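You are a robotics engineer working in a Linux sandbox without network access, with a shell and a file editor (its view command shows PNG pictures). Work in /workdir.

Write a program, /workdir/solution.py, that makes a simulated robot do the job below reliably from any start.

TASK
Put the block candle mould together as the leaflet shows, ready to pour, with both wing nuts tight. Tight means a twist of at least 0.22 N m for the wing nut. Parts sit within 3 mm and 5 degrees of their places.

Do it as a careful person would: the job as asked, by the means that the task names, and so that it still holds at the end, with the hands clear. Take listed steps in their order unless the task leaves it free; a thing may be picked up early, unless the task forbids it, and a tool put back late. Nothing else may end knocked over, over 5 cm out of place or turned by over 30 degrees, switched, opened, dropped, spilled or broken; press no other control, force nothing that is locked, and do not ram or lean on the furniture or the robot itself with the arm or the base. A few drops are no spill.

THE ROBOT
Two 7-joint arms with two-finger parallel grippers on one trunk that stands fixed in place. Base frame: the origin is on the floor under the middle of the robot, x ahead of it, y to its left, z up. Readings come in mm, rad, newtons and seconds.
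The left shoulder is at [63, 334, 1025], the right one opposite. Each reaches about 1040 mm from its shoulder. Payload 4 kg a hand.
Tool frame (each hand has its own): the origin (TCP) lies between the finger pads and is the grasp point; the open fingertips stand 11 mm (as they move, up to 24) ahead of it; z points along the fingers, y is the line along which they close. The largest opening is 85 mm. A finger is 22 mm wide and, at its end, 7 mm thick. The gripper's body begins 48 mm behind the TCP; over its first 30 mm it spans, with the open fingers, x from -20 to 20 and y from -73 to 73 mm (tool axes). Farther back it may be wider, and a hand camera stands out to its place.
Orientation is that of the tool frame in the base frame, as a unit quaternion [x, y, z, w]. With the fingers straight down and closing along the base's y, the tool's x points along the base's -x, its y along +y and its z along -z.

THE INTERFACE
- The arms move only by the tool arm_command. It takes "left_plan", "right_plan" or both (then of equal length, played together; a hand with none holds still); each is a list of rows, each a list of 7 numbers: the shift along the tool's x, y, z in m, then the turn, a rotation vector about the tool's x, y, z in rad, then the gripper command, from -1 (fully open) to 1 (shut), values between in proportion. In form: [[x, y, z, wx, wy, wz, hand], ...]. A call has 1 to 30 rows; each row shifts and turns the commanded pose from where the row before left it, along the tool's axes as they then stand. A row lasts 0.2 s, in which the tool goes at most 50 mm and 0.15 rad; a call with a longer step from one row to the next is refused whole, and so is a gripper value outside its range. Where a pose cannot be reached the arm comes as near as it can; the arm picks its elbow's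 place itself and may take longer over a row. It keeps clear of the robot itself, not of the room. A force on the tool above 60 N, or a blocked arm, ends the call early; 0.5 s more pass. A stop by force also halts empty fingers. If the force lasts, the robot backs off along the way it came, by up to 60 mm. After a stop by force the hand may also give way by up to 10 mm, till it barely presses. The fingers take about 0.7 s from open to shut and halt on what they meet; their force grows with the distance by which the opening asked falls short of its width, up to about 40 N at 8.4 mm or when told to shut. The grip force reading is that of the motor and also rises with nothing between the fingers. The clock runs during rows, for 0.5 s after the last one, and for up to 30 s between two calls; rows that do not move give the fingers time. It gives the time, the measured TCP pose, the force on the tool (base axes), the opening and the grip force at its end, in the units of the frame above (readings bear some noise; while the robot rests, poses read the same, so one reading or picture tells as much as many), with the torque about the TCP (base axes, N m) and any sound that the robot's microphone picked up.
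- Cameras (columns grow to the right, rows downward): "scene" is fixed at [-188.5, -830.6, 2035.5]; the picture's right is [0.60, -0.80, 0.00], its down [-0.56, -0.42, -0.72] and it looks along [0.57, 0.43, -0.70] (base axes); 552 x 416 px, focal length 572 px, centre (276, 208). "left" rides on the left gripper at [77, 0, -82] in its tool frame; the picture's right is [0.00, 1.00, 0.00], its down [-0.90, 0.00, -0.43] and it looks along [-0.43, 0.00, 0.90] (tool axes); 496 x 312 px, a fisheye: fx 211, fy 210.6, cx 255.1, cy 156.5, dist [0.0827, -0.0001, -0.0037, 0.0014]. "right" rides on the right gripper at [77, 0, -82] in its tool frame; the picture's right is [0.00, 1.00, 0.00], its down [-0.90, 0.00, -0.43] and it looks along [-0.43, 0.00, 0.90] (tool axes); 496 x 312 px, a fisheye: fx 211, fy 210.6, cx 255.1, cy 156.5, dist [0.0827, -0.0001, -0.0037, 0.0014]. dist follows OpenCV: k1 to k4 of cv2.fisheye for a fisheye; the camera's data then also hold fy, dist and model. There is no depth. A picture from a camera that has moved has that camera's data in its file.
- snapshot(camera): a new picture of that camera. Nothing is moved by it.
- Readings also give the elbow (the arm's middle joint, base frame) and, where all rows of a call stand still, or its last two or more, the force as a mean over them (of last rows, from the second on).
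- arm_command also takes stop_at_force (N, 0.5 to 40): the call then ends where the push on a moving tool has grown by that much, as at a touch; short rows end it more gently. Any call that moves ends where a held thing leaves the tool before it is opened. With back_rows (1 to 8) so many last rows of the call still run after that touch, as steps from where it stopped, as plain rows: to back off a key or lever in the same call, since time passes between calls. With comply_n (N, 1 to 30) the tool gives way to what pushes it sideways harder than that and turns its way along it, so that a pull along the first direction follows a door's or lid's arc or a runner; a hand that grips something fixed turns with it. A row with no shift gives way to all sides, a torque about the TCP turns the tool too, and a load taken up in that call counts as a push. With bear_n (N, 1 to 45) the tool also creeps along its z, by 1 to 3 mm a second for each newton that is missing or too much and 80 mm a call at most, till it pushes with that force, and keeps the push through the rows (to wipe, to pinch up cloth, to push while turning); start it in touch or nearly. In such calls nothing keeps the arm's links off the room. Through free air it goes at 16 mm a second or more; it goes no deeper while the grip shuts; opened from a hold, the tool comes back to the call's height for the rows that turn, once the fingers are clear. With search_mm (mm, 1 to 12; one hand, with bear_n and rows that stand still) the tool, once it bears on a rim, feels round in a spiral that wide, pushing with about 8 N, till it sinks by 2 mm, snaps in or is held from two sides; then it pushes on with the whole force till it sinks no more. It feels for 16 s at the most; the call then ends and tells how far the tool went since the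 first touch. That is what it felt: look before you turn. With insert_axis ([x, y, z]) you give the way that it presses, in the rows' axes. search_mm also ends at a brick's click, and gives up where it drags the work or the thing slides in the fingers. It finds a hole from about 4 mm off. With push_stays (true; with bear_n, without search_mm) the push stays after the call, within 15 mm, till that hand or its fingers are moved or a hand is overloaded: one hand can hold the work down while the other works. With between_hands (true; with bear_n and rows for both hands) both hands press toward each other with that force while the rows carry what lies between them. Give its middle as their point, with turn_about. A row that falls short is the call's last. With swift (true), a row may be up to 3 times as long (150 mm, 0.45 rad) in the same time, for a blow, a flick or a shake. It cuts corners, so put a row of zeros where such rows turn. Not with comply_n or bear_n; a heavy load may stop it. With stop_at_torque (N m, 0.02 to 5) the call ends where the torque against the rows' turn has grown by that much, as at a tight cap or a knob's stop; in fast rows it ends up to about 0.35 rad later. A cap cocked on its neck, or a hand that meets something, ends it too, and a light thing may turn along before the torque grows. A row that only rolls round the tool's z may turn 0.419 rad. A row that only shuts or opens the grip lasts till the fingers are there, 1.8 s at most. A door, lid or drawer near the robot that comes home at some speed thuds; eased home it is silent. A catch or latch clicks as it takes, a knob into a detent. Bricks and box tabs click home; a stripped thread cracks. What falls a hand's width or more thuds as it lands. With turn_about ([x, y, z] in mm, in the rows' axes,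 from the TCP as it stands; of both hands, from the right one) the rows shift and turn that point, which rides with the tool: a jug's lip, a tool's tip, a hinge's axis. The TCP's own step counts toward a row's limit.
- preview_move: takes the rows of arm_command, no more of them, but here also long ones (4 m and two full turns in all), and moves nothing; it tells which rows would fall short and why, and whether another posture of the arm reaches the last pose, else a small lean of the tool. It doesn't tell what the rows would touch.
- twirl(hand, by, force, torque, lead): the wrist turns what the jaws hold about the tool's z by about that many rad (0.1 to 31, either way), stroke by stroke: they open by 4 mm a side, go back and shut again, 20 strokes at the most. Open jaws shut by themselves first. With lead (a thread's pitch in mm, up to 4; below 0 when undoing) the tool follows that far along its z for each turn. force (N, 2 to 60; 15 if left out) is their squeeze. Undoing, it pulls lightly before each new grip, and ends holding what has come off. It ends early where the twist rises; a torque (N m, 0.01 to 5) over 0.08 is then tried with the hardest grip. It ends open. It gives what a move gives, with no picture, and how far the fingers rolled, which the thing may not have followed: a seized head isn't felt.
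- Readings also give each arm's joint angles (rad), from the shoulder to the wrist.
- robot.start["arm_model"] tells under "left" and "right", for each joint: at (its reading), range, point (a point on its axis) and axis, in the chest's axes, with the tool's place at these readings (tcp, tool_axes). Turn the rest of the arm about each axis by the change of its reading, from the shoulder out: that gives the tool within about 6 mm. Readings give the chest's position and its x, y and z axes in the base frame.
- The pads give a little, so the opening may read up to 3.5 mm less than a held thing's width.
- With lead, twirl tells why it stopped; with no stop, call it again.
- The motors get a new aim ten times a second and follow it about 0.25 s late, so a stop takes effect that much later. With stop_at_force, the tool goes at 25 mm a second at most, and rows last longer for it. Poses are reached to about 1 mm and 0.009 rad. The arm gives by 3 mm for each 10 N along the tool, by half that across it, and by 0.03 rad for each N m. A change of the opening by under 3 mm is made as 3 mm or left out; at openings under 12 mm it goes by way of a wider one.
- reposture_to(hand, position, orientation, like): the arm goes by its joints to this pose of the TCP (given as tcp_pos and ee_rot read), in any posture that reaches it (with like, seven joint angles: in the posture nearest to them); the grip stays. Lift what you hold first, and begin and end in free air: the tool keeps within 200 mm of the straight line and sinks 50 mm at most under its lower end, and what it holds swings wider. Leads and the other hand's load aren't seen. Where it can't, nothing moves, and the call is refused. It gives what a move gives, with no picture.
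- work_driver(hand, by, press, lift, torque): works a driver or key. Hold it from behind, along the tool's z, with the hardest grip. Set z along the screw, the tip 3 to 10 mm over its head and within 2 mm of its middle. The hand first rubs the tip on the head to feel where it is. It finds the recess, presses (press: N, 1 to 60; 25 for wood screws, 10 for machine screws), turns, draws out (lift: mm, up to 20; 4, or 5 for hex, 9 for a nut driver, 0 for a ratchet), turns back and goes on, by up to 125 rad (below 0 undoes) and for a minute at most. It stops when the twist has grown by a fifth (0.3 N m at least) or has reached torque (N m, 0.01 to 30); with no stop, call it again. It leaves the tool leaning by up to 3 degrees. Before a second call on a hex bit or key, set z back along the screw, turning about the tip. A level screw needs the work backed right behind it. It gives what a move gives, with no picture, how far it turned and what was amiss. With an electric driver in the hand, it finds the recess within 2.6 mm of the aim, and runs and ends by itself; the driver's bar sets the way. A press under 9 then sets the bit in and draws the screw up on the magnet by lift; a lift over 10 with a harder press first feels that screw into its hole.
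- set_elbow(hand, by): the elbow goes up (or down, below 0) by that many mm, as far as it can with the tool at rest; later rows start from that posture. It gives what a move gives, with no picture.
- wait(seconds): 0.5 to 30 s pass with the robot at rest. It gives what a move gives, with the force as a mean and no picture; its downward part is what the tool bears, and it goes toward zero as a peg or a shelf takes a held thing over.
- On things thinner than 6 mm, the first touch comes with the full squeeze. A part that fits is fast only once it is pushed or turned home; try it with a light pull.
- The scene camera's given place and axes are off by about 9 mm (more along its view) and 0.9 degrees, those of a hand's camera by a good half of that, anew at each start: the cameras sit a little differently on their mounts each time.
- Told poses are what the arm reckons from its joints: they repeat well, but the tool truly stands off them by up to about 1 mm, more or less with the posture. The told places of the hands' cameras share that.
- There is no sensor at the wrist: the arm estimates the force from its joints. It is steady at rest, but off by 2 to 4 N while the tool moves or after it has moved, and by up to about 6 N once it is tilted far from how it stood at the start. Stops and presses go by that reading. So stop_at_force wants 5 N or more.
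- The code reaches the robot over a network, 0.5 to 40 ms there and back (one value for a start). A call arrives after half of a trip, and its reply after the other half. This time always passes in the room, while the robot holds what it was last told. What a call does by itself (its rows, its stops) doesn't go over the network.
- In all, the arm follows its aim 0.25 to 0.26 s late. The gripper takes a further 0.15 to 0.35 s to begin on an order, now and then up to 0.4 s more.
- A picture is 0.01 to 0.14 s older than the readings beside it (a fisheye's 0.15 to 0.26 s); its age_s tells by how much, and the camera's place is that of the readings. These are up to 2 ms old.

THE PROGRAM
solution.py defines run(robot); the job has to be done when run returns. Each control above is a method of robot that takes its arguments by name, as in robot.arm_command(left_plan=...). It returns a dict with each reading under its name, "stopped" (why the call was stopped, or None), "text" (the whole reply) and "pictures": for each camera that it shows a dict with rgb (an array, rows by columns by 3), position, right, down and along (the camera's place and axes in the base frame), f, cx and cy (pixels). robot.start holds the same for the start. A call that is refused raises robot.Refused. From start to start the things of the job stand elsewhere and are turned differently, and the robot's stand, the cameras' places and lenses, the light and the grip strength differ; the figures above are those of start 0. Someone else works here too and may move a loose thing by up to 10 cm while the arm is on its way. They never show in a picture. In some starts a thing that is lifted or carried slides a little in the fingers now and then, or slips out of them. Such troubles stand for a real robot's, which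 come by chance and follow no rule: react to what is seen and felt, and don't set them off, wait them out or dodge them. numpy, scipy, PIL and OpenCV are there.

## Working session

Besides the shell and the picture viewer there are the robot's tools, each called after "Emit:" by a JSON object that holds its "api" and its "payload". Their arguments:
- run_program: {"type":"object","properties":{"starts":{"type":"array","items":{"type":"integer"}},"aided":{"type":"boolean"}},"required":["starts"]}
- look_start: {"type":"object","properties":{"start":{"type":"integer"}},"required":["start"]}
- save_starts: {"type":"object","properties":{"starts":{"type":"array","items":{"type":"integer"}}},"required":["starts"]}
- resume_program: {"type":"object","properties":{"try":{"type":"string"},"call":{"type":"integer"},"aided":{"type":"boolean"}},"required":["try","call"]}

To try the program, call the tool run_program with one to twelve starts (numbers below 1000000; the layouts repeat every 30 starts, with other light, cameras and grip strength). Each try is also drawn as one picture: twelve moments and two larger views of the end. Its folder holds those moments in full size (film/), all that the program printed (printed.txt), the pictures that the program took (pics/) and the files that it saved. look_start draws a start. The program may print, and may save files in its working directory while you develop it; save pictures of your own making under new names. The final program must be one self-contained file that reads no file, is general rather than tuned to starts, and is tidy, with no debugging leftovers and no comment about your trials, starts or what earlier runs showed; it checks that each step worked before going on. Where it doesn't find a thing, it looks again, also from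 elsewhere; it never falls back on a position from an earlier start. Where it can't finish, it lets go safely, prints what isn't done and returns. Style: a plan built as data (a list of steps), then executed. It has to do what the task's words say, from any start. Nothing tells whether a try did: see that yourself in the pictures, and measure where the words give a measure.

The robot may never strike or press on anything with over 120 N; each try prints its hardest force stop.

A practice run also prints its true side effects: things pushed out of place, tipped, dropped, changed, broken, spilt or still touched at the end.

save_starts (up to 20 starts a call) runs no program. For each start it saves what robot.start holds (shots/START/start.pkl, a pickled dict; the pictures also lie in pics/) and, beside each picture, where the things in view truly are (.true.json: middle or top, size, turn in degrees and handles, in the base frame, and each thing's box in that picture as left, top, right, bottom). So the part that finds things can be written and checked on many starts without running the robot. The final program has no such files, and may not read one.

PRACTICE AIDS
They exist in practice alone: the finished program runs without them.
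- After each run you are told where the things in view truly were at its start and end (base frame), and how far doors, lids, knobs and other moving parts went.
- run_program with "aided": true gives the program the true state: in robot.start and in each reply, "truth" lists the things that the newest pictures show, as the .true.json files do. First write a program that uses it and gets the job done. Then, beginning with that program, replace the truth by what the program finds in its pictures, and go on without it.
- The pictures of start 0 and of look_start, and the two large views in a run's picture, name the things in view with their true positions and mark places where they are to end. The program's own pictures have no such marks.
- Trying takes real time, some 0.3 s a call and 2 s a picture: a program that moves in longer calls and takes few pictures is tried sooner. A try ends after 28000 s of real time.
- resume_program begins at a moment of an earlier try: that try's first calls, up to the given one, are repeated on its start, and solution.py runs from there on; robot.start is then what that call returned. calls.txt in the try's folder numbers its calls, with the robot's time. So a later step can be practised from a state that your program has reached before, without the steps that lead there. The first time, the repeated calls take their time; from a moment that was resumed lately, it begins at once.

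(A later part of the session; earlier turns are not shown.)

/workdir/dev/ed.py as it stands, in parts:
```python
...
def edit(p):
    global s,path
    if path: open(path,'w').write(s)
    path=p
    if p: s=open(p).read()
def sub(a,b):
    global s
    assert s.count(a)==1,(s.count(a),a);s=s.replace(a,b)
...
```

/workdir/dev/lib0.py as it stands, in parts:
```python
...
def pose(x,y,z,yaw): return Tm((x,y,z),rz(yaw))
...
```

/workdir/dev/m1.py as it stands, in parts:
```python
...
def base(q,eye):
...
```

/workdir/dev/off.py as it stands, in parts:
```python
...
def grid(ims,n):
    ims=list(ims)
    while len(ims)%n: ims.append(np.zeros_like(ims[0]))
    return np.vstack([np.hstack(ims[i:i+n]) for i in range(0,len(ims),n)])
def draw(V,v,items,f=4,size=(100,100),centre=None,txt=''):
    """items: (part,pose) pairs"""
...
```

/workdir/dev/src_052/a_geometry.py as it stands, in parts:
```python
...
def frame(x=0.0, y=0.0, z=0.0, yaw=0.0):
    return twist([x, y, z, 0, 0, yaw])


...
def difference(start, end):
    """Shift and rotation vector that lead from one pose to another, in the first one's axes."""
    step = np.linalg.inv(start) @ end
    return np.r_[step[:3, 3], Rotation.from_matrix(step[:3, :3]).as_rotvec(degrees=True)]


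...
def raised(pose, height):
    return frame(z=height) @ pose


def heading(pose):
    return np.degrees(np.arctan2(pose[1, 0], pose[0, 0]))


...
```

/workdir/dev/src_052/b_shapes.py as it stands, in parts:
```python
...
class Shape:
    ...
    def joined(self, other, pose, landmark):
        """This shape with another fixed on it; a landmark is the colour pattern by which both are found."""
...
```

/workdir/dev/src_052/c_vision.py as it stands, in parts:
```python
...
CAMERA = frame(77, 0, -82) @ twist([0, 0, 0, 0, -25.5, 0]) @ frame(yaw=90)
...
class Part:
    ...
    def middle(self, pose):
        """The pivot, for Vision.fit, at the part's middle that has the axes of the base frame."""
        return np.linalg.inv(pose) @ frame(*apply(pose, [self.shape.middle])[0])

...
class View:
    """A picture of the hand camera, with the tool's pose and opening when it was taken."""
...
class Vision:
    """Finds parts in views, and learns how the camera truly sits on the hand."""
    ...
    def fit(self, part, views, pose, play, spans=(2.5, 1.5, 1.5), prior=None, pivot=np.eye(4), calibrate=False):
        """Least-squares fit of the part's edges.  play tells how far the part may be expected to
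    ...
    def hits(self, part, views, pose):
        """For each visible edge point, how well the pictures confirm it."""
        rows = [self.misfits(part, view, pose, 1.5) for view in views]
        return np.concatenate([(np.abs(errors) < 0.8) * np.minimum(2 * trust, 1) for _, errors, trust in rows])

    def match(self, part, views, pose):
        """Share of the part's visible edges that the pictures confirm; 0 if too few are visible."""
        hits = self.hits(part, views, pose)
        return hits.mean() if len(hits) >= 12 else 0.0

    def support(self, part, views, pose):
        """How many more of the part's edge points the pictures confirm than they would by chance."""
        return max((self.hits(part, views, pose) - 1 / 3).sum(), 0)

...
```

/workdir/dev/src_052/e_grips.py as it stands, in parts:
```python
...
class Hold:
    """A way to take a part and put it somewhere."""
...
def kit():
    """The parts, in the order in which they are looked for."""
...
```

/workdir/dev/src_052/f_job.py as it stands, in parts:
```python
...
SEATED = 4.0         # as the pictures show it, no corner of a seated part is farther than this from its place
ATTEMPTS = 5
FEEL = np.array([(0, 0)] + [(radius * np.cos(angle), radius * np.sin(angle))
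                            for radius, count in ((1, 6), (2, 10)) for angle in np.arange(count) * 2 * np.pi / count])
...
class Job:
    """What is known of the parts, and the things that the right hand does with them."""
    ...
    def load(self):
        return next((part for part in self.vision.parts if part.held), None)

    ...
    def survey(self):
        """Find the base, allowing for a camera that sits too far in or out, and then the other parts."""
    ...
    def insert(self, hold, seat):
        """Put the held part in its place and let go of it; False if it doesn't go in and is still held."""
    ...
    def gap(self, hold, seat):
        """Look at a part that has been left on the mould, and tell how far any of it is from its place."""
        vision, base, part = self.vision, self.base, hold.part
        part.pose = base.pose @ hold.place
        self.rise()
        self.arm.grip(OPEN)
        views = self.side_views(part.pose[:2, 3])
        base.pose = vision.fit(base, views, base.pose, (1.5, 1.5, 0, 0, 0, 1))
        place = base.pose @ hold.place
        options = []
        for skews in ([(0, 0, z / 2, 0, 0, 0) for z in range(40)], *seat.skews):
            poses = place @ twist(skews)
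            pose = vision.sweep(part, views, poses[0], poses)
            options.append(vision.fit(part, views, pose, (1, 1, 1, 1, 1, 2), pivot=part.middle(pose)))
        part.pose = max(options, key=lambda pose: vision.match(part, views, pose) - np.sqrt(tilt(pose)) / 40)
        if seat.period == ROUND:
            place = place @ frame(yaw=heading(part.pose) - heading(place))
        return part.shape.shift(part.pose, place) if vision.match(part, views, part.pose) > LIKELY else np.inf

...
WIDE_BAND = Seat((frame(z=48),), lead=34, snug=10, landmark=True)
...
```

View /workdir/runs/052_start362/film.png

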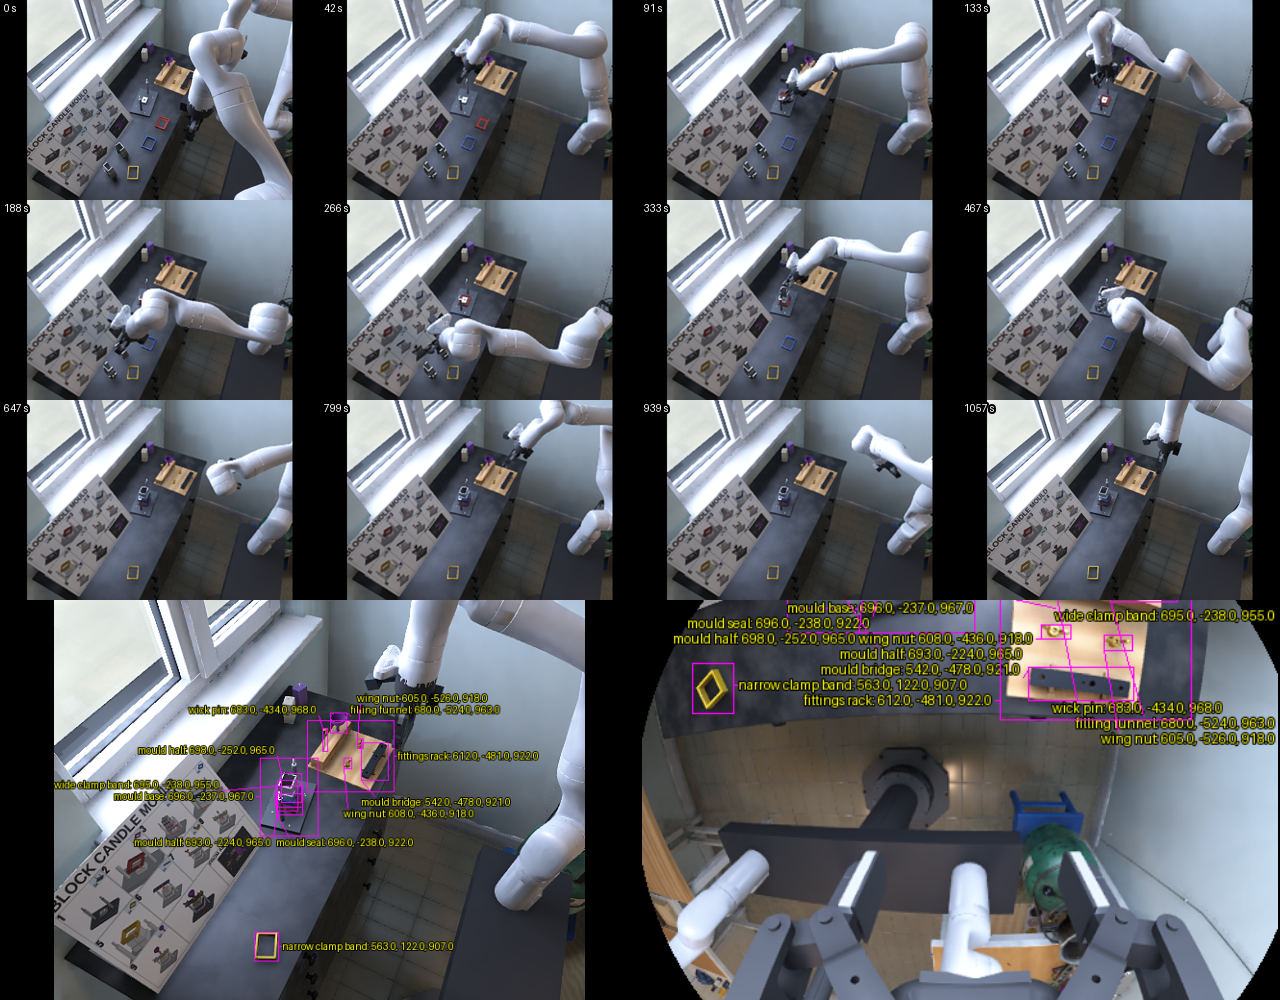

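```bash
cd /workdir/runs/052_start362 && ls; ls pics | wc -l; ls pics | head -5; grep -n snapshot calls.txt | cut -c1-100 | awk '{printf "%s ", $0; if (NR%3==0) print ""}' | head -60; sed -n 1,5p calls.txt | cut -c1-200
```

```text
calls.txt
film
film.png
pics
printed.txt
solution.py
348
000_left.json
000_left.png
000_right.json
000_right.png
000_scene.json
7:7 18.8 s snapshot 10:10 22.3 s snapshot 13:13 25.0 s snapshot 
16:16 27.8 s snapshot 19:19 30.5 s snapshot 22:22 36.2 s snapshot 
25:25 40.0 s snapshot 28:28 43.5 s snapshot 31:31 46.4 s snapshot 
34:34 50.3 s snapshot 38:38 66.9 s snapshot 43:43 75.9 s snapshot 
49:49 84.5 s snapshot 53:53 91.8 s snapshot 62:62 103.0 s snapshot 
65:65 108.8 s snapshot 84:84 142.4 s snapshot 87:87 148.0 s snapshot 
91:91 152.2 s snapshot 96:96 158.5 s snapshot 106:106 169.7 s snapshot 
109:109 172.7 s snapshot 112:112 175.6 s snapshot 115:115 179.1 s snapshot 
118:118 185.2 s snapshot 121:121 188.2 s snapshot 124:124 194.0 s snapshot 
129:129 199.8 s snapshot 135:135 209.4 s snapshot 139:139 217.3 s snapshot 
150:150 240.8 s snapshot 153:153 243.9 s snapshot 156:156 247.0 s snapshot 
159:159 251.2 s snapshot 162:162 258.1 s snapshot 165:165 261.8 s snapshot 
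168:168 267.4 s snapshot 173:173 273.9 s snapshot 179:179 284.5 s snapshot 
183:183 292.4 s snapshot 199:199 311.6 s snapshot 202:202 317.0 s snapshot 
220:220 341.2 s snapshot 223:223 346.9 s snapshot 227:227 351.9 s snapshot 
232:232 358.3 s snapshot 243:243 370.8 s snapshot 246:246 373.8 s snapshot 
249:249 376.9 s snapshot 252:252 380.2 s snapshot 255:255 385.2 s snapshot 
258:258 387.7 s snapshot 261:261 393.3 s snapshot 266:266 399.8 s snapshot 
273:273 410.3 s snapshot 277:277 417.5 s snapshot 289:289 433.2 s snapshot 
292:292 438.4 s snapshot 310:310 462.4 s snapshot 313:313 468.3 s snapshot 
317:317 473.0 s snapshot 322:322 481.7 s snapshot 329:329 492.5 s snapshot 
333:333 497.8 s snapshot 342:342 511.6 s snapshot 345:345 516.7 s snapshot 
349:349 521.2 s snapshot 352:352 526.5 s snapshot 357:357 532.4 s snapshot 
367:367 545.5 s snapshot 370:370 548.4 s snapshot 373:373 551.3 s snapshot 
376:376 554.2 s snapshot 379:379 559.8 s snapshot 382:382 562.8 s snapshot 
385:385 568.9 s snapshot 388:388 575.3 s snapshot 391:391 578.5 s snapshot 
395:395 584.9 s snapshot 398:398 588.9 s snapshot 401:401 591.8 s snapshot 
404:404 594.8 s snapshot 407:407 598.3 s snapshot 411:411 608.2 s snapshot 
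414:414 614.0 s snapshot 417:417 619.7 s snapshot 421:421 629.1 s snapshot 
424:424 634.1 s snapshot 427:427 639.9 s snapshot 430:430 648.2 s snapshot 
433:433 653.5 s snapshot 436:436 660.3 s snapshot 439:439 663.8 s snapshot 
442:442 666.5 s snapshot 445:445 669.2 s snapshot 448:448 672.1 s snapshot 
451:451 678.4 s snapshot 454:454 683.9 s snapshot 457:457 687.9 s snapshot 
460:460 693.9 s snapshot 463:463 699.5 s snapshot 466:466 702.5 s snapshot 
469:469 708.4 s snapshot 472:472 713.5 s snapshot 475:475 716.6 s snapshot 
479:479 722.3 s snapshot 482:482 725.1 s snapshot 485:485 728.1 s snapshot 
488:488 731.8 s snapshot 491:491 734.9 s snapshot 494:494 740.6 s snapshot 
497:497 743.6 s snapshot 501:501 749.1 s snapshot 504:504 752.6 s snapshot 
507:507 756.7 s snapshot 510:510 759.6 s snapshot 513:513 762.6 s snapshot 
516:516 765.6 s snapshot 519:519 770.5 s snapshot 522:522 773.6 s snapshot 
525:525 779.6 s snapshot 528:528 785.0 s snapshot 531:531 788.3 s snapshot 
535:535 793.9 s snapshot 538:538 797.1 s snapshot 541:541 800.1 s snapshot 
544:544 803.0 s snapshot 547:547 807.2 s snapshot 551:551 816.4 s snapshot 
554:554 822.0 s snapshot 557:557 827.7 s snapshot 561:561 836.8 s snapshot 
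564:564 842.5 s snapshot 567:567 848.7 s snapshot 571:571 858.1 s snapshot 
574:574 864.1 s snapshot 578:578 870.9 s snapshot 581:581 877.4 s snapshot 
584:584 881.8 s snapshot 587:587 887.0 s snapshot 590:590 890.1 s snapshot 
593:593 893.1 s snapshot 596:596 896.9 s snapshot 600:600 903.3 s snapshot 
603:603 910.0 s snapshot 606:606 914.4 s snapshot 609:609 919.2 s snapshot 
612:612 923.4 s snapshot 617:617 940.4 s snapshot 620:620 947.8 s snapshot 
623:623 953.0 s snapshot 626:626 960.5 s snapshot 629:629 966.2 s snapshot 
632:632 971.7 s snapshot 635:635 978.6 s snapshot 638:638 983.4 s snapshot 
641:641 989.9 s snapshot 644:644 993.4 s snapshot 647:647 996.0 s snapshot 
650:650 998.8 s snapshot 653:653 1001.6 s snapshot 656:656 1007.8 s snapshot 
659:659 1013.6 s snapshot 662:662 1016.8 s snapshot 665:665 1022.7 s snapshot 
668:668 1029.3 s snapshot 671:671 1032.7 s snapshot 674:674 1038.7 s snapshot 
677:677 1044.5 s snapshot 680:680 1047.6 s snapshot 684:684 1052.9 s snapshot 
1 1.3 s arm_command
2 6.7 s reposture_to
3 7.4 s arm_command
4 15.8 s reposture_to
5 17.8 s arm_command
```

```bash
cd /workdir/runs/052_start362 && sed -n 312,412p calls.txt | cut -c1-200 | awk '{printf "%s | ", $0; if (NR%5==0) print ""}'; ls pics | sed -n 120,150p | tr '\n' ' '; cat pics/$(ls pics | grep json | sed -n 70p) | head -c 900
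```

```text
312 468.2 s wait | 313 468.3 s snapshot | 314 469.7 s arm_command | 315 472.0 s arm_command | 316 473.0 s wait | 
317 473.0 s snapshot | 318 474.2 s arm_command | 319 475.3 s arm_command | 320 480.7 s arm_command | 321 481.7 s wait | 
322 481.7 s snapshot | 323 483.2 s arm_command | 324 484.1 s arm_command | 325 485.6 s arm_command | 326 486.9 s arm_command | 
327 491.4 s arm_command | 328 492.5 s wait | 329 492.5 s snapshot | 330 493.6 s arm_command | 331 496.8 s arm_command | 
332 497.8 s wait | 333 497.8 s snapshot | 334 498.6 s arm_command | 335 502.9 s arm_command | 336 504.0 s arm_command | 
337 506.4 s arm_command | 338 507.1 s arm_command | 339 508.2 s arm_command | 340 510.5 s arm_command | 341 511.6 s wait | 
342 511.6 s snapshot | 343 515.7 s arm_command | 344 516.7 s wait | 345 516.7 s snapshot | 346 517.6 s arm_command | 
347 520.2 s arm_command | 348 521.2 s wait | 349 521.2 s snapshot | 350 525.5 s arm_command | 351 526.5 s wait | 
352 526.5 s snapshot | 353 527.5 s arm_command | 354 528.6 s arm_command | 355 531.4 s arm_command | 356 532.4 s wait | 
357 532.4 s snapshot | 358 533.2 s arm_command | 359 534.1 s arm_command | 360 535.8 s arm_command | 361 537.3 s arm_command | 
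362 538.4 s arm_command | 363 541.3 s arm_command | 364 542.4 s arm_command | 365 544.4 s arm_command | 366 545.4 s wait | 
367 545.5 s snapshot | 368 547.4 s arm_command | 369 548.4 s wait | 370 548.4 s snapshot | 371 550.3 s arm_command | 
372 551.3 s wait | 373 551.3 s snapshot | 374 553.2 s arm_command | 375 554.2 s wait | 376 554.2 s snapshot | 
377 558.8 s arm_command | 378 559.8 s wait | 379 559.8 s snapshot | 380 561.8 s arm_command | 381 562.8 s wait | 
382 562.8 s snapshot | 383 567.9 s arm_command | 384 568.9 s wait | 385 568.9 s snapshot | 386 574.3 s arm_command | 
387 575.3 s wait | 388 575.3 s snapshot | 389 577.4 s arm_command | 390 578.4 s wait | 391 578.5 s snapshot | 
392 582.6 s arm_command | 393 583.9 s arm_command | 394 584.9 s wait | 395 584.9 s snapshot | 396 587.9 s arm_command | 
397 588.9 s wait | 398 588.9 s snapshot | 399 590.8 s arm_command | 400 591.8 s wait | 401 591.8 s snapshot | 
402 593.8 s arm_command | 403 594.8 s wait | 404 594.8 s snapshot | 405 597.3 s arm_command | 406 598.3 s wait | 
407 598.3 s snapshot | 408 606.1 s arm_command | 409 607.2 s arm_command | 410 608.2 s wait | 411 608.2 s snapshot | 
412 612.9 s arm_command | 327_right.png 330_right.json 330_right.png 349_right.json 349_right.png 353_right.json 353_right.png 357_right.json 357_right.png 362_right.json 362_right.png 370_right.json 370_right.png 374_right.json 374_right.png 383_right.json 383_right.png 386_right.json 386_right.png 391_right.json 391_right.png 394_right.json 394_right.png 399_right.json 399_right.png 409_right.json 409_right.png 413_right.json 413_right.png 416_right.json 416_right.png {"position": [690.3, -238.5, 1251.6], "right": [-0.0024, -1.0, 0.0001], "down": [-1.0, 0.0024, 0.0054], "along": [-0.0054, -0.0, -1.0], "f": 211.0, "cx": 255.1, "cy":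 156.5, "fy": 210.6, "dist": [0.0827, -0.0001, -0.0037, 0.0014], "model": "fisheye", "age_s": 0.167}
```

```bash
cd /workdir/runs/052_start362 && python3 - <<'E'
import glob,cv2,numpy as np,json
fs=sorted(glob.glob('pics/*_right.png'),key=lambda f:int(f[5:].split('_')[0]))[1:]
calls=[int(l.split()[0]) for l in open('calls.txt') if 'snapshot' in l]
print(len(fs),len(calls))
m=dict(zip(calls,fs))
ims=[]
for c in (310,313,329,333,342,345,349,352,357):
    im=cv2.imread(m[c]);im=(255*(im/255.)**.75).astype(np.uint8);cv2.putText(im,str(c),(4,16),0,.5,(0,255,255),1);ims.append(im)
cv2.imwrite('/workdir/view/a.png',np.vstack([np.hstack(ims[i:i+3]) for i in (0,3,6)]))
E
```

```text
171 171
```

View /workdir/view/a.png

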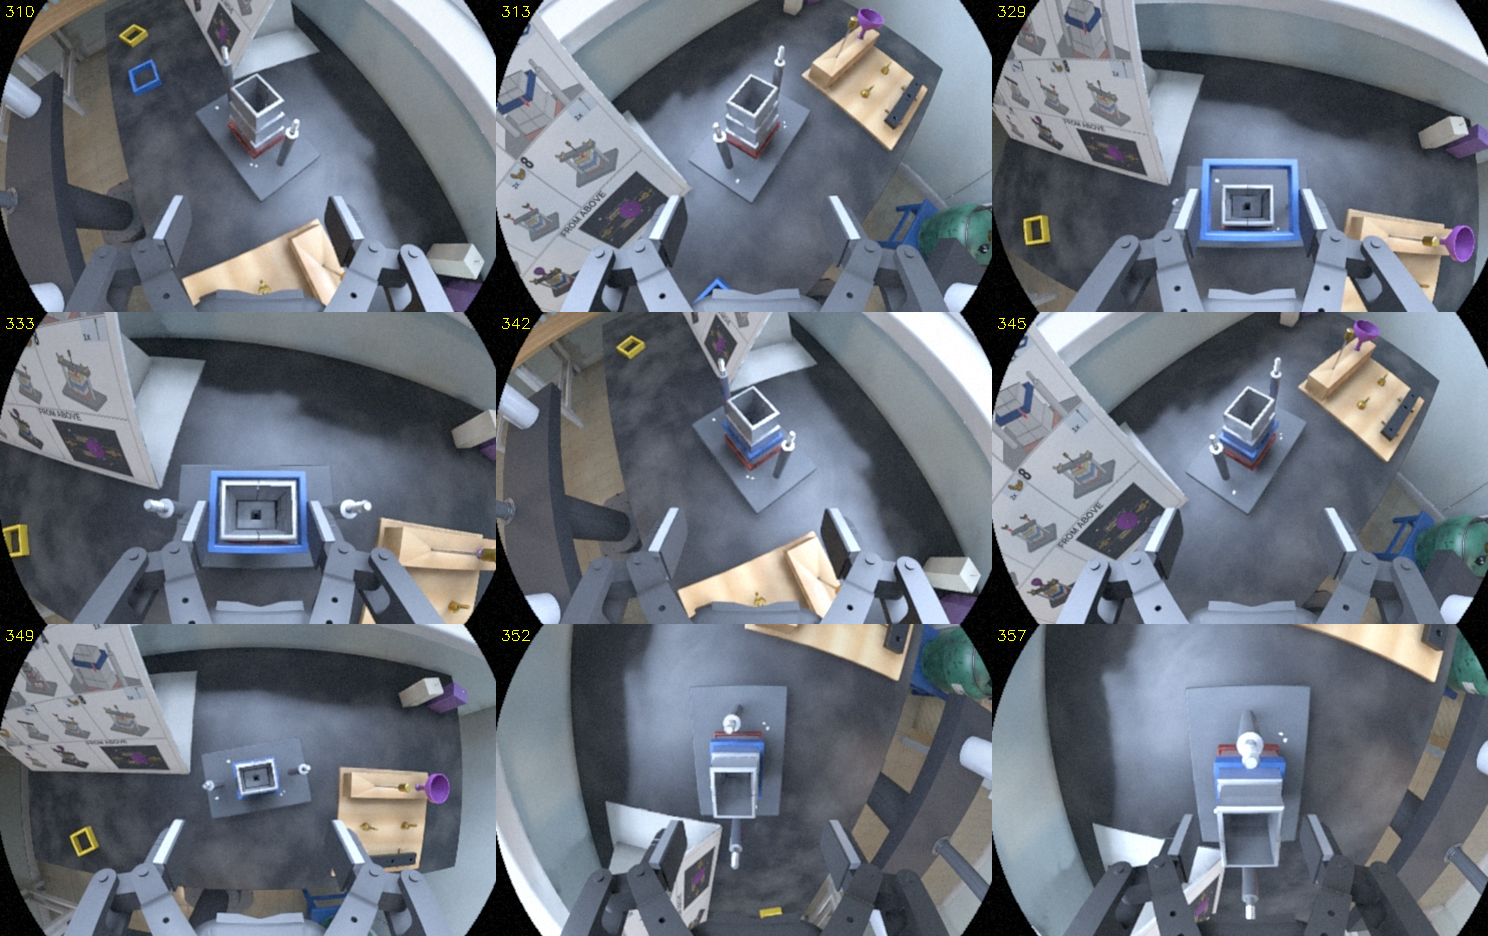

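```bash
cd /workdir && cat dev/t41.py; cat src/b_shapes.py | sed -n 1,220p
```

```text
"""replay Job.gap on logged views; for parts off their place, plan the re-take. t41.py name glob..."""
import sys,re,glob,time;sys.path.insert(0,'/workdir/dev')
from sv import *
exec(open('/workdir/dev/t40.py').read().split('def groups')[0].split('from sv import *')[1])
name=sys.argv[1];seat=[s[3] for s in PLAN if len(s)>2 and s[2]==name][0]
class A:
    def grip(s,*a): pass
for run in sorted(r.split('/')[-2] for g in sys.argv[2:] for r in glob.glob(f'/workdir/runs/{g}/log.txt')):
    for vs,line in cases(run,name):
        V,a=scene(run,vs[0]);b=scene(run,vs[1])[1];base=V.parts[0]
        part=min((p for p in V.parts if p.name==name),key=lambda p:offset(p.pose,base.pose))
        j=Job.__new__(Job);j.vision,j.base,j.arm=V,base,A();j.rise=lambda:0;j.side_views=lambda p:[a,b]
        h=Hold(part,None,0,None,np.linalg.inv(base.pose)@part.pose);g=j.gap(h,seat);m=V.match(part,[a,b],part.pose)
        old=float(line.split()[1]);d=difference(base.pose@h.place,part.pose)
        if abs(old-g)>0.7 and not (old==np.inf and m<=LIKELY):
            print(run,vs[0],'old',line[:62],'| new %.1f m%.2f'%(g,m),np.round(d,1),line[-8:],flush=True)
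            if g>seat.short+seat.snug+4 and m>SURE:
                t=time.time();r=j.righting(part,lambda ps:True);print('    righting',r and (r.grip.width,r.grip.at,round(180-tilt(part.pose@r.tool)),round(r.cost,1)),'%.1fs'%(time.time()-t))
        else: print('.',end='',flush=True)

# ------------------------------------------------------------------------ shapes
# An edge is a set of rows (x, y, z, and the edge's direction there).  A shape's origin
# is at its foot, and its x runs along the line of the two rods when it is in place.

ROD = 58.0       # from the middle of the base to each rod
POUR = 13.3      # from the middle of the bridge to the hole for the funnel
ROUND = 1        # the period of a round shape


def line(*corners, spacing=3.0):
    rows = []
    for a, b in zip(np.array(corners[:-1], float), np.array(corners[1:], float)):
        length = np.linalg.norm(b - a)
        count = int(np.clip(round(length / spacing), 1, 24))
        along = 0.06 + 0.88 * (np.arange(count)[:, None] + 0.5) / count
        rows.append(np.hstack([a + (b - a) * along, np.tile((b - a) / length, (count, 1))]))
    return np.vstack(rows)


def oblong(x, y, z, spacing=3.0):
    return line((x, y, z), (-x, y, z), (-x, -y, z), (x, -y, z), (x, y, z), spacing=spacing)


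def bracket(x, y, z):
    return line((0, y, z), (x, y, z), (x, -y, z), (0, -y, z))


def circle(x, radius, z):
    angle = np.linspace(0, 2 * np.pi, int(np.clip(3 * radius, 8, 40)), endpoint=False)
    cos, sin, zero = np.cos(angle), np.sin(angle), 0 * angle
    return np.stack([x + radius * cos, radius * sin, z + zero, -sin, cos, zero], 1)


def walls(x, y, wall, z0, z1, x0=None):
    """The four walls of a ring, or the three of a half that begins at x0."""
    start = -x if x0 is None else x0
    ends = [box(k * x, k * (x - wall), -y, y, z0, z1) for k in ((1, -1) if x0 is None else (1,))]
    return ends + [box(start, x, k * y, k * (y - wall), z0, z1) for k in (1, -1)]


def column(x, radius, z0, z1):
    wide, narrow = 0.92 * radius, 0.39 * radius
    return [box(x - wide, x + wide, -narrow, narrow, z0, z1), box(x - narrow, x + narrow, -wide, wide, z0, z1),
            box(x - 0.7 * radius, x + 0.7 * radius, -0.7 * radius, 0.7 * radius, z0, z1)]


def red(r, g, b):
    return (r - np.maximum(g, b)) / (r + 25)


def blue(r, g, b):
    return (b - r) / (b + 25)


def yellow(r, g, b):
    return (np.minimum(r, g) - b - 0.7 * np.abs(r - g)) / (g + 25)


def purple(r, g, b):
    return (np.minimum(r, b) - g) / (b + 25)


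def wood(r, g, b):
    return (r - b / 2) / 255


def pale(r, g, b):
    return np.sqrt(np.minimum(np.minimum(r, g), b) / 255)


def dark(r, g, b):
    return 1 - r / 255


@dataclass
class Shape:
    edges: list              # sharp edges
    solids: list             # boxes that fill it
    paint: Callable          # how strongly a pixel has its colour
    inside: list             # points that show this colour from above ...
    outside: list            # ... and points beside them that don't
    contrast: float          # least difference in paint between the two
    period: float = 180      # it looks the same after this turn
    posts: tuple = ()        # upright cones (x, foot, its radius, top, its radius) that show an outline
    cell: float = 1.5        # step of the search for it
    tints: tuple = ()        # the paints of the first solids, if not that of the whole; None may look like any

    def __post_init__(self):
        self.edges, self.inside, self.outside = (np.vstack(rows) for rows in (self.edges, self.inside, self.outside))
        self.solids = np.array(self.solids)
        self.tints += (self.paint,) * (len(self.solids) - len(self.tints))
        self.middle = (self.solids.min((0, 1)) + self.solids.max((0, 1))) / 2

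    def filling(self, count, chance):
        """Points all through the coloured solids."""
        low, high = self.solids[[tint is self.paint for tint in self.tints]].transpose(1, 0, 2)
        chosen = chance.choice(len(low), count, p=(high - low).prod(1) / (high - low).prod(1).sum())
        return chance.uniform(low[chosen], high[chosen])

    def shift(self, one, other):
        """The farthest that any of it moves between two poses."""
        return np.linalg.norm(apply(one - other, self.edges[:, :3]), axis=1).max()

    def outline(self, eye):
        """The sharp edges, and the sides of the posts as they are seen from the eye."""
        rows = [self.edges]
        for x, foot, lower, top, upper in self.posts:
            touch = (lower + (upper - lower) * (eye[2] - foot) / (top - foot)) / np.hypot(eye[1], eye[0] - x)
            for sign in (1, -1) * int(abs(touch) < 1):
                angle = np.arctan2(eye[1], eye[0] - x) + sign * np.arccos(touch)
                ends = [(x + r * np.cos(angle), r * np.sin(angle), z) for z, r in ((foot, lower), (top, upper))]
                rows.append(line(*ends, spacing=4))
        return np.vstack(rows)

    def joined(self, other, pose, landmark):
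        """This shape with another fixed on it; a landmark is the colour pattern by which both are found."""
        corners = apply(pose, [list(product(*solid.T)) for solid in other.solids])
        edges = np.hstack([apply(pose, other.edges[:, :3]), other.edges[:, 3:] @ pose[:3, :3].T])
        both = replace(self, edges=[self.edges, edges], tints=self.tints + other.tints,
                       solids=[*self.solids, *np.stack([corners.min(1), corners.max(1)], 1)])
        if landmark:
            both.paint, both.contrast = other.paint, other.contrast / 2
            both.inside, both.outside = apply(pose, other.inside[:, :3]), apply(pose, other.outside[:, :3])
        return both


def base_shape():
    rods = (-ROD, ROD)
    return Shape(
        edges=[oblong(85, 55, 15.5, 7), oblong(18.2, 13.2, 32), oblong(19.7, 14.7, 29.6), oblong(19.7, 14.7, 16),
               oblong(4.75, 4.75, 32), *(circle(x, 6, 110) for x in rods)],
        solids=[box(-85, 85, -55, 55, 0, 15.5), box(-19.7, 19.7, -14.7, 14.7, 0, 29.6),
                box(-18.2, 18.2, -13.2, 13.2, 0, 32),
                *(b for x in rods for b in column(x, 6, 0, 110) + column(x, 3, 110, 133))],
        posts=[p for x in rods for p in ((x, 16, 6, 110, 6), (x, 110, 3, 132, 3))],
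        paint=pale, contrast=0.15, tints=(None,),
        inside=[oblong(16, 11, 32, 6), *(circle(x, 1.5, 132) for x in rods)],
        outside=[oblong(25, 20, 32, 8), *(circle(x, 9, 132)[::3] for x in rods)])


def seal_shape():
    return Shape(edges=[oblong(32, 27, 0), oblong(32, 27, 11.6), oblong(29.2, 24.2, 11.6),
                        oblong(20.5, 15.5, 0), oblong(20.5, 15.5, 4)],
                 solids=walls(32, 27, 2.8, 0, 11.6) + walls(32, 27, 11.5, 0, 4), paint=red, contrast=0.15,
                 inside=[oblong(29, 24, 8, 6), oblong(24, 19, 8, 8)],
                 outside=[oblong(37, 32, 8, 7), oblong(15, 10, 8, 6)])


def half_shape():
    edges, solids, foot = [bracket(20.2, 15.2, 0), bracket(20.2, 15.2, 90)], [], 0
    for x, y, top in ((28.5, 23.5, 27.2), (26, 21, 61), (23, 18, 89.5)):
        edges += [bracket(x, y, foot), bracket(x, y, top)]
        edges += [line((a, k * b, foot), (a, k * b, top), spacing=6)
                  for a, b in ((x, y), (0, y), (0, 15.2)) for k in (1, -1)]
        solids += walls(x, y, y - 15.2, 0, top, x0=0)
        foot = top + 0.9
    return Shape(edges, solids, paint=pale, contrast=0.1, period=360, cell=1.0,
                 inside=[bracket(21.6, 16.6, 90)], outside=[bracket(17.6, 12.6, 90), bracket(25.6, 20.6, 90)[::2]])


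def band_shape(x, y, paint):
    return Shape(edges=[oblong(x - k, y - k, z) for k in (0, 4) for z in (0, 14)], solids=walls(x, y, 4, 0, 14),
                 paint=paint, contrast=0.12, inside=[oblong(x - 2, y - 2, 13, 5)],
                 outside=[oblong(x + 6, y + 6, 13, 8), oblong(x - 11, y - 11, 13, 8)])


def bridge_shape():
    return Shape(
        edges=[oblong(72, 12, 10, 4), oblong(72, 12, 0, 6), circle(-ROD, 3.6, 10), circle(ROD, 3.6, 10),
               circle(0, 1.85, 10), circle(POUR, 4.5, 10)],
        solids=[box(-72, 72, -12, 12, 0, 10)], paint=dark, contrast=0.15, period=360,
        inside=[oblong(68, 8, 10, 8)], outside=[oblong(78, 18, 10, 8)])


def nut_shape():
    wing = ((5.5, 10), (13, 21), (16, 21), (18, 18), (17.5, 13), (7, 3))
    return Shape(
        edges=[circle(0, 6.8, 10), circle(0, 3, 10), circle(0, 7, 0),
               *(line(*((k * x, y, z) for x, z in wing)) for k in (1, -1) for y in (1.5, -1.5))],
        solids=column(0, 7, 0, 10) + [box(k * a, k * b, -1.5, 1.5, z0, z1) for k in (1, -1)
                                      for a, b, z0, z1 in ((7, 10, 6, 12), (10, 13, 9, 16.5), (13, 16.5, 12.5, 20.5))],
        posts=[(0, 0, 7, 10, 7)], paint=yellow, contrast=0.04, cell=1.0,
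        inside=[circle(0, 5.5, 9), *(line((k * 8, 0, 10), (k * 17, 0, 18), spacing=1.5) for k in (1, -1))],
        outside=[circle(0, 12, 9)[np.abs(circle(0, 12, 9)[:, 1]) > 6]])


def pin_shape():
    return Shape(edges=[circle(0, 5.3, 112.5), circle(0, 5.5, 97), circle(0, 1.5, 0), circle(0, 1.6, 0)],
                 solids=column(0, 1.4, 0.5, 97) + column(0, 5.5, 97, 112.5),
                 posts=[(0, 97, 5.5, 112, 5.5), (0, 0, 1.5, 97, 1.5)],
                 paint=yellow, contrast=0.08, period=ROUND, cell=1.0, tints=(pale,) * 3,
                 inside=[circle(0, 3.5, 110), circle(0, 3.5, 102)], outside=[circle(0, 12, 106)])


def funnel_shape():
    return Shape(edges=[circle(0, 22, 67), circle(0, 22, 57), circle(0, 6, 15), circle(0, 4, 0)],
                 solids=column(0, 22, 57, 67) + column(0, 13, 46, 57) + column(0, 4, 0, 46),
                 posts=[(0, 0, 4, 35, 4), (0, 35, 4, 57, 22), (0, 57, 22, 67, 22)],
                 paint=purple, contrast=0.1, period=ROUND,
                 inside=[circle(0, 19, 66), circle(0, 10, 66)], outside=[circle(0, 26, 66)])


def leaflet_shape():
    def across(x, z):
        return x, 0.51 * z, z
    return Shape(edges=[line(across(-210, 130), across(-210, 2), across(210, 2), across(210, 130), spacing=10)],
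                 solids=[box(-210, 210, 0.51 * z + 5, 190, z, z + 10) for z in range(0, 270, 10)],
                 paint=pale, contrast=0.1, period=360, cell=3.0, tints=(None,) * 27,
                 inside=[line(across(-204, 60), across(-204, 8), across(204, 8), across(204, 60), spacing=25)],
                 outside=[line((-220, 30, 60), (-220, -10, 8), (220, -10, 8), (220, 30, 60), spacing=25)])


def rack_shape():
    return Shape(edges=[oblong(100, 100, 8, 10), oblong(95, 20, 44, 10) + (0, 70, 0, 0, 0, 0)],
                 solids=[box(-100, 100, -100, 100, 0, 7.5), box(-95, 95, 50, 90, 0, 43.5),
                         *(box(x - 3, x + 3, -90, -50, 0, 15.5) for x in (-40, 40))],
                 paint=wood, contrast=0.15, period=360, cell=3.0, tints=(None,) * 4,
                 inside=[line((94, 40, 8), (94, -94, 8), (-94, -94, 8), (-94, 40, 8), spacing=20)],
                 outside=[line((107, 40, 8), (107, -107, 8), (-107, -107, 8), (-107, 40, 8), spacing=20)])
```

```bash
cd /workdir && export OMP_NUM_THREADS=1 OPENBLAS_NUM_THREADS=1 && cat > dev/cr.py <<'E'
"""views of a clean run, by call number"""
import sys,json;sys.path.insert(0,'/workdir/dev')
from off import *
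def clean_views(run):
    d=f'/workdir/runs/{run}/';fs=sorted(glob.glob(d+'pics/*_right.png'),key=lambda f:int(f.split('/')[-1].split('_')[0]))[1:]
    calls=[int(l.split()[0]) for l in open(d+'calls.txt') if 'snapshot' in l]
    return dict(zip(calls,fs))
def cview(f,w=85):
    j=json.load(open(f[:-3]+'json'));C=np.eye(4);R=np.array([j['right'],j['down'],j['along']]).T;u,_,vt=np.linalg.svd(R);C[:3,:3]=u@vt;C[:3,3]=j['position']
    return View(dict(j,rgb=cv2.imread(f)[...,::-1]),C@np.linalg.inv(CAMERA),w)
class A:
    def grip(s,*a): pass
def surveyed(m):
    j=Job.__new__(Job);j.vision=Vision(kit());j.base=j.vision.parts[0];j.arm=A();j.rise=lambda:0;j.filled=[]
    it=iter(m.values());j.view_at=lambda *a,**k:cview(next(it));j.survey();return j
def join(j,name,place,landmark):
    p=[p for p in j.vision.parts if p.name==name][0];j.base.shape=j.base.shape.joined(p.shape,place,landmark);j.vision.parts.remove(p)
E
cat > dev/t44.py <<'E'
import sys;sys.path.insert(0,'/workdir/dev')
from cr import *
m=clean_views('052_start362');j=surveyed(m);V=j.vision;print(difference(CAMERA,V.mount),j.base.pose[:3,3],heading(j.base.pose))
join(j,'seal',frame(z=16),True);join(j,'half',frame(z=20),False);join(j,'half',frame(z=20,yaw=180),False)
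p=[p for p in V.parts if p.name=='wide band'][0];vs=[cview(m[342]),cview(m[345])];j.side_views=lambda q:vs
h=Hold(p,None,0,None,frame(z=48));g=j.gap(h,WIDE_BAND);place=j.base.pose@h.place
print('gap',g,difference(place,p.pose),V.match(p,vs,p.pose),j.base.pose[:3,3],heading(j.base.pose))
found=p.pose
for z in np.arange(-2,20,1.):
    q=raised(place,z);f=V.fit(p,vs,q,(1,1,1,1,1,2),pivot=p.middle(q))
    print(z,'m%.2f n%d sup%.0f'%(V.match(p,vs,q),len(V.hits(p,vs,q)),V.support(p,vs,q)),'fit',difference(place,f),'m%.2f'%V.match(p,vs,f))
cv2.imwrite('/workdir/view/a.png',grid([draw(V,v,[(p,q)],7,(100,90)) for q in (place,found) for v in vs],2))
E
python3 dev/t44.py
```

```text
[ -1.14  -2.03 -11.49  -0.11  -0.08  -0.18] [ 695.11 -238.25  900.  ] -80.01865151152029
gap 16.354087822450367 [ 0.27  0.7  14.56 -0.75 -2.8  -0.04] 0.55453694 [ 695.05 -238.87  900.  ] -80.18082423511882
-2.0 m0.68 n225 sup79 fit [-0.24 -0.35 -0.74 -0.37  0.61 -0.25] m0.77
-1.0 m0.72 n225 sup86 fit [-0.13 -0.4  -0.34 -0.28  0.31 -0.1 ] m0.79
0.0 m0.76 n225 sup96 fit [-0.17 -0.48  0.06 -0.27  0.4  -0.12] m0.80
1.0 m0.74 n225 sup92 fit [-0.19 -0.56  0.44 -0.24  0.4  -0.21] m0.79
2.0 m0.69 n225 sup79 fit [-0.24 -0.67  0.85 -0.35  0.46 -0.21] m0.78
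3.0 m0.46 n225 sup29 fit [-0.2  -0.62  1.2  -0.21  0.36 -0.16] m0.78
4.0 m0.30 n225 sup0 fit [-0.2  -0.78  1.61 -0.37  0.33 -0.18] m0.78
5.0 m0.26 n225 sup0 fit [-0.23 -0.8   1.94 -0.24  0.39 -0.24] m0.75
6.0 m0.14 n225 sup0 fit [-0.21 -0.95  2.36 -0.4   0.27 -0.25] m0.71
7.0 m0.14 n225 sup0 fit [ 2.1   1.36  6.63 -0.86 -0.73 -0.17] m0.79
8.0 m0.24 n228 sup0 fit [-0.23  0.6   9.86 -1.86  0.33 -0.27] m0.54
9.0 m0.33 n230 sup0 fit [-0.44  0.49 10.57 -2.02  0.52 -0.27] m0.56
10.0 m0.38 n230 sup11 fit [-0.4   0.45 10.99 -1.96  0.36 -0.38] m0.56
11.0 m0.50 n231 sup38 fit [-0.09  0.3  11.77 -1.84 -0.56 -0.57] m0.58
12.0 m0.59 n233 sup60 fit [-0.09  0.32 12.2  -1.79 -0.67 -0.31] m0.62
13.0 m0.56 n233 sup52 fit [-0.08  0.31 12.59 -1.64 -0.8  -0.37] m0.62
14.0 m0.49 n233 sup37 fit [-0.03  0.25 13.18 -1.   -1.08  0.07] m0.58
15.0 m0.46 n233 sup30 fit [ 0.21  0.72 14.17 -0.96 -2.28  0.01] m0.51
16.0 m0.52 n233 sup43 fit [ 0.3   0.63 15.08 -0.65 -3.54 -0.02] m0.61
17.0 m0.45 n237 sup29 fit [-0.13  0.26 16.22 -1.04 -3.38 -0.21] m0.55
18.0 m0.44 n239 sup25 fit [-0.53 -0.16 17.15 -1.71 -2.69 -0.55] m0.55
19.0 m0.40 n239 sup17 fit [-1.53 -0.46 18.86 -1.24 -0.65  0.14] m0.50
```

View /workdir/view/a.png

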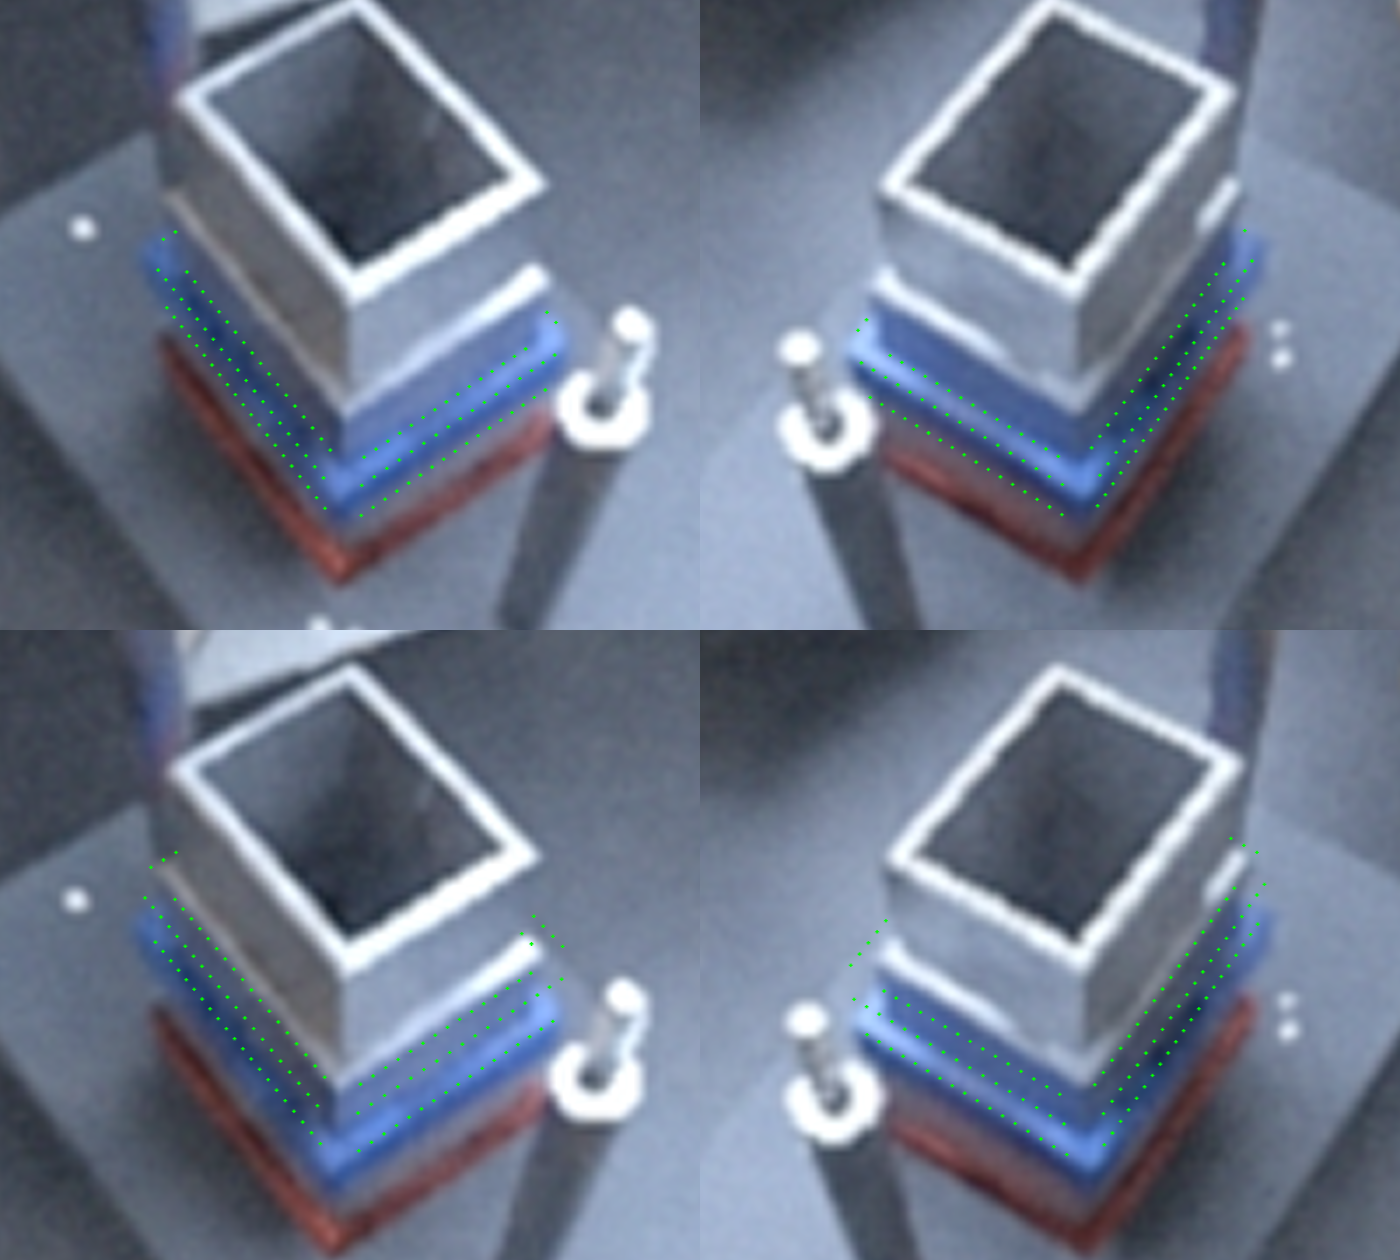

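```bash
cd /workdir && export OMP_NUM_THREADS=1 OPENBLAS_NUM_THREADS=1 && PYTHONPATH=dev python3 - <<'E'
import ed
ed.edit('src/f_job.py')
ed.sub("for skews in ([(0, 0, z / 2, 0, 0, 0) for z in range(40)], *seat.skews):","for skews in (*STRAIGHT, *seat.skews):")
ed.sub("ATTEMPTS = 5\n","STRAIGHT = [[(0, 0, z / 2, 0, 0, 0) for z in range(count)] for count in (1, 40)]    # in its place, or over it\nATTEMPTS = 5\n")
ed.edit(None)
E
python3 dev/t44.py | head -2; sed -n 1,25p dev/t40.py; ls runs/*/log.txt | wc -l; for r in 03 04 05; do ls runs/$r*/log.txt | wc -l; done
```

```text
[ -1.14  -2.03 -11.49  -0.11  -0.08  -0.18] [ 695.11 -238.25  900.  ] -80.01865151152029
gap 0.6162733161301621 [-0.17 -0.48  0.06 -0.27  0.4  -0.12] 0.79554355 [ 695.05 -238.87  900.  ] -80.18082423511882
"""tipped halves: offline check of the seat check. t40.py glob"""
import sys,re,glob,time;sys.path.insert(0,'/workdir/dev')
from sv import *
def cases(run,name):
    L=open(f'/workdir/runs/{run}/log.txt').read().split('\n');out=[]
    for i,l in enumerate(L):
        if f'>gap {name}' in l:
            vs=[]
            for m in L[i+1:i+8]:
                k=re.match(r'\s*view (\d+)',m)
                if k: vs.append(int(k[1]))
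                if re.match(r'\s*gap ',m):
                    if len(vs)==2: out.append((vs,m.strip()))
                    break
    return out
def groups():
    return [[(x,0,z+28.5*max(np.sin(np.radians(p)),0),0,p+d,0) for x in np.arange(-4,20,1.5) for z in range(0,11,2) for d in (-2,0,2)] for p in range(-60,31,6)]
for run in sorted(r.split('/')[-2] for g in sys.argv[1:] for r in glob.glob(f'/workdir/runs/{g}/log.txt')):
    for vs,line in cases(run,'half'):
        V,a=scene(run,vs[0]);b=scene(run,vs[1])[1];views=[a,b];base=V.parts[0]
        part=min((p for p in V.parts if p.name=='half'),key=lambda p:offset(p.pose,base.pose))
        rel=np.linalg.inv(base.pose)@part.pose;t=time.time()
        base.pose=V.fit(base,views,base.pose,(1.5,1.5,0,0,0,1));place=base.pose@rel;opts=[]
        for k,sk in enumerate([[(0,0,z/2,0,0,0) for z in range(40)]]+groups()):
            pose=V.sweep(part,views,place@twist(np.mean(sk,0)) if k else place,place@twist(sk))
149
54
36
8
```

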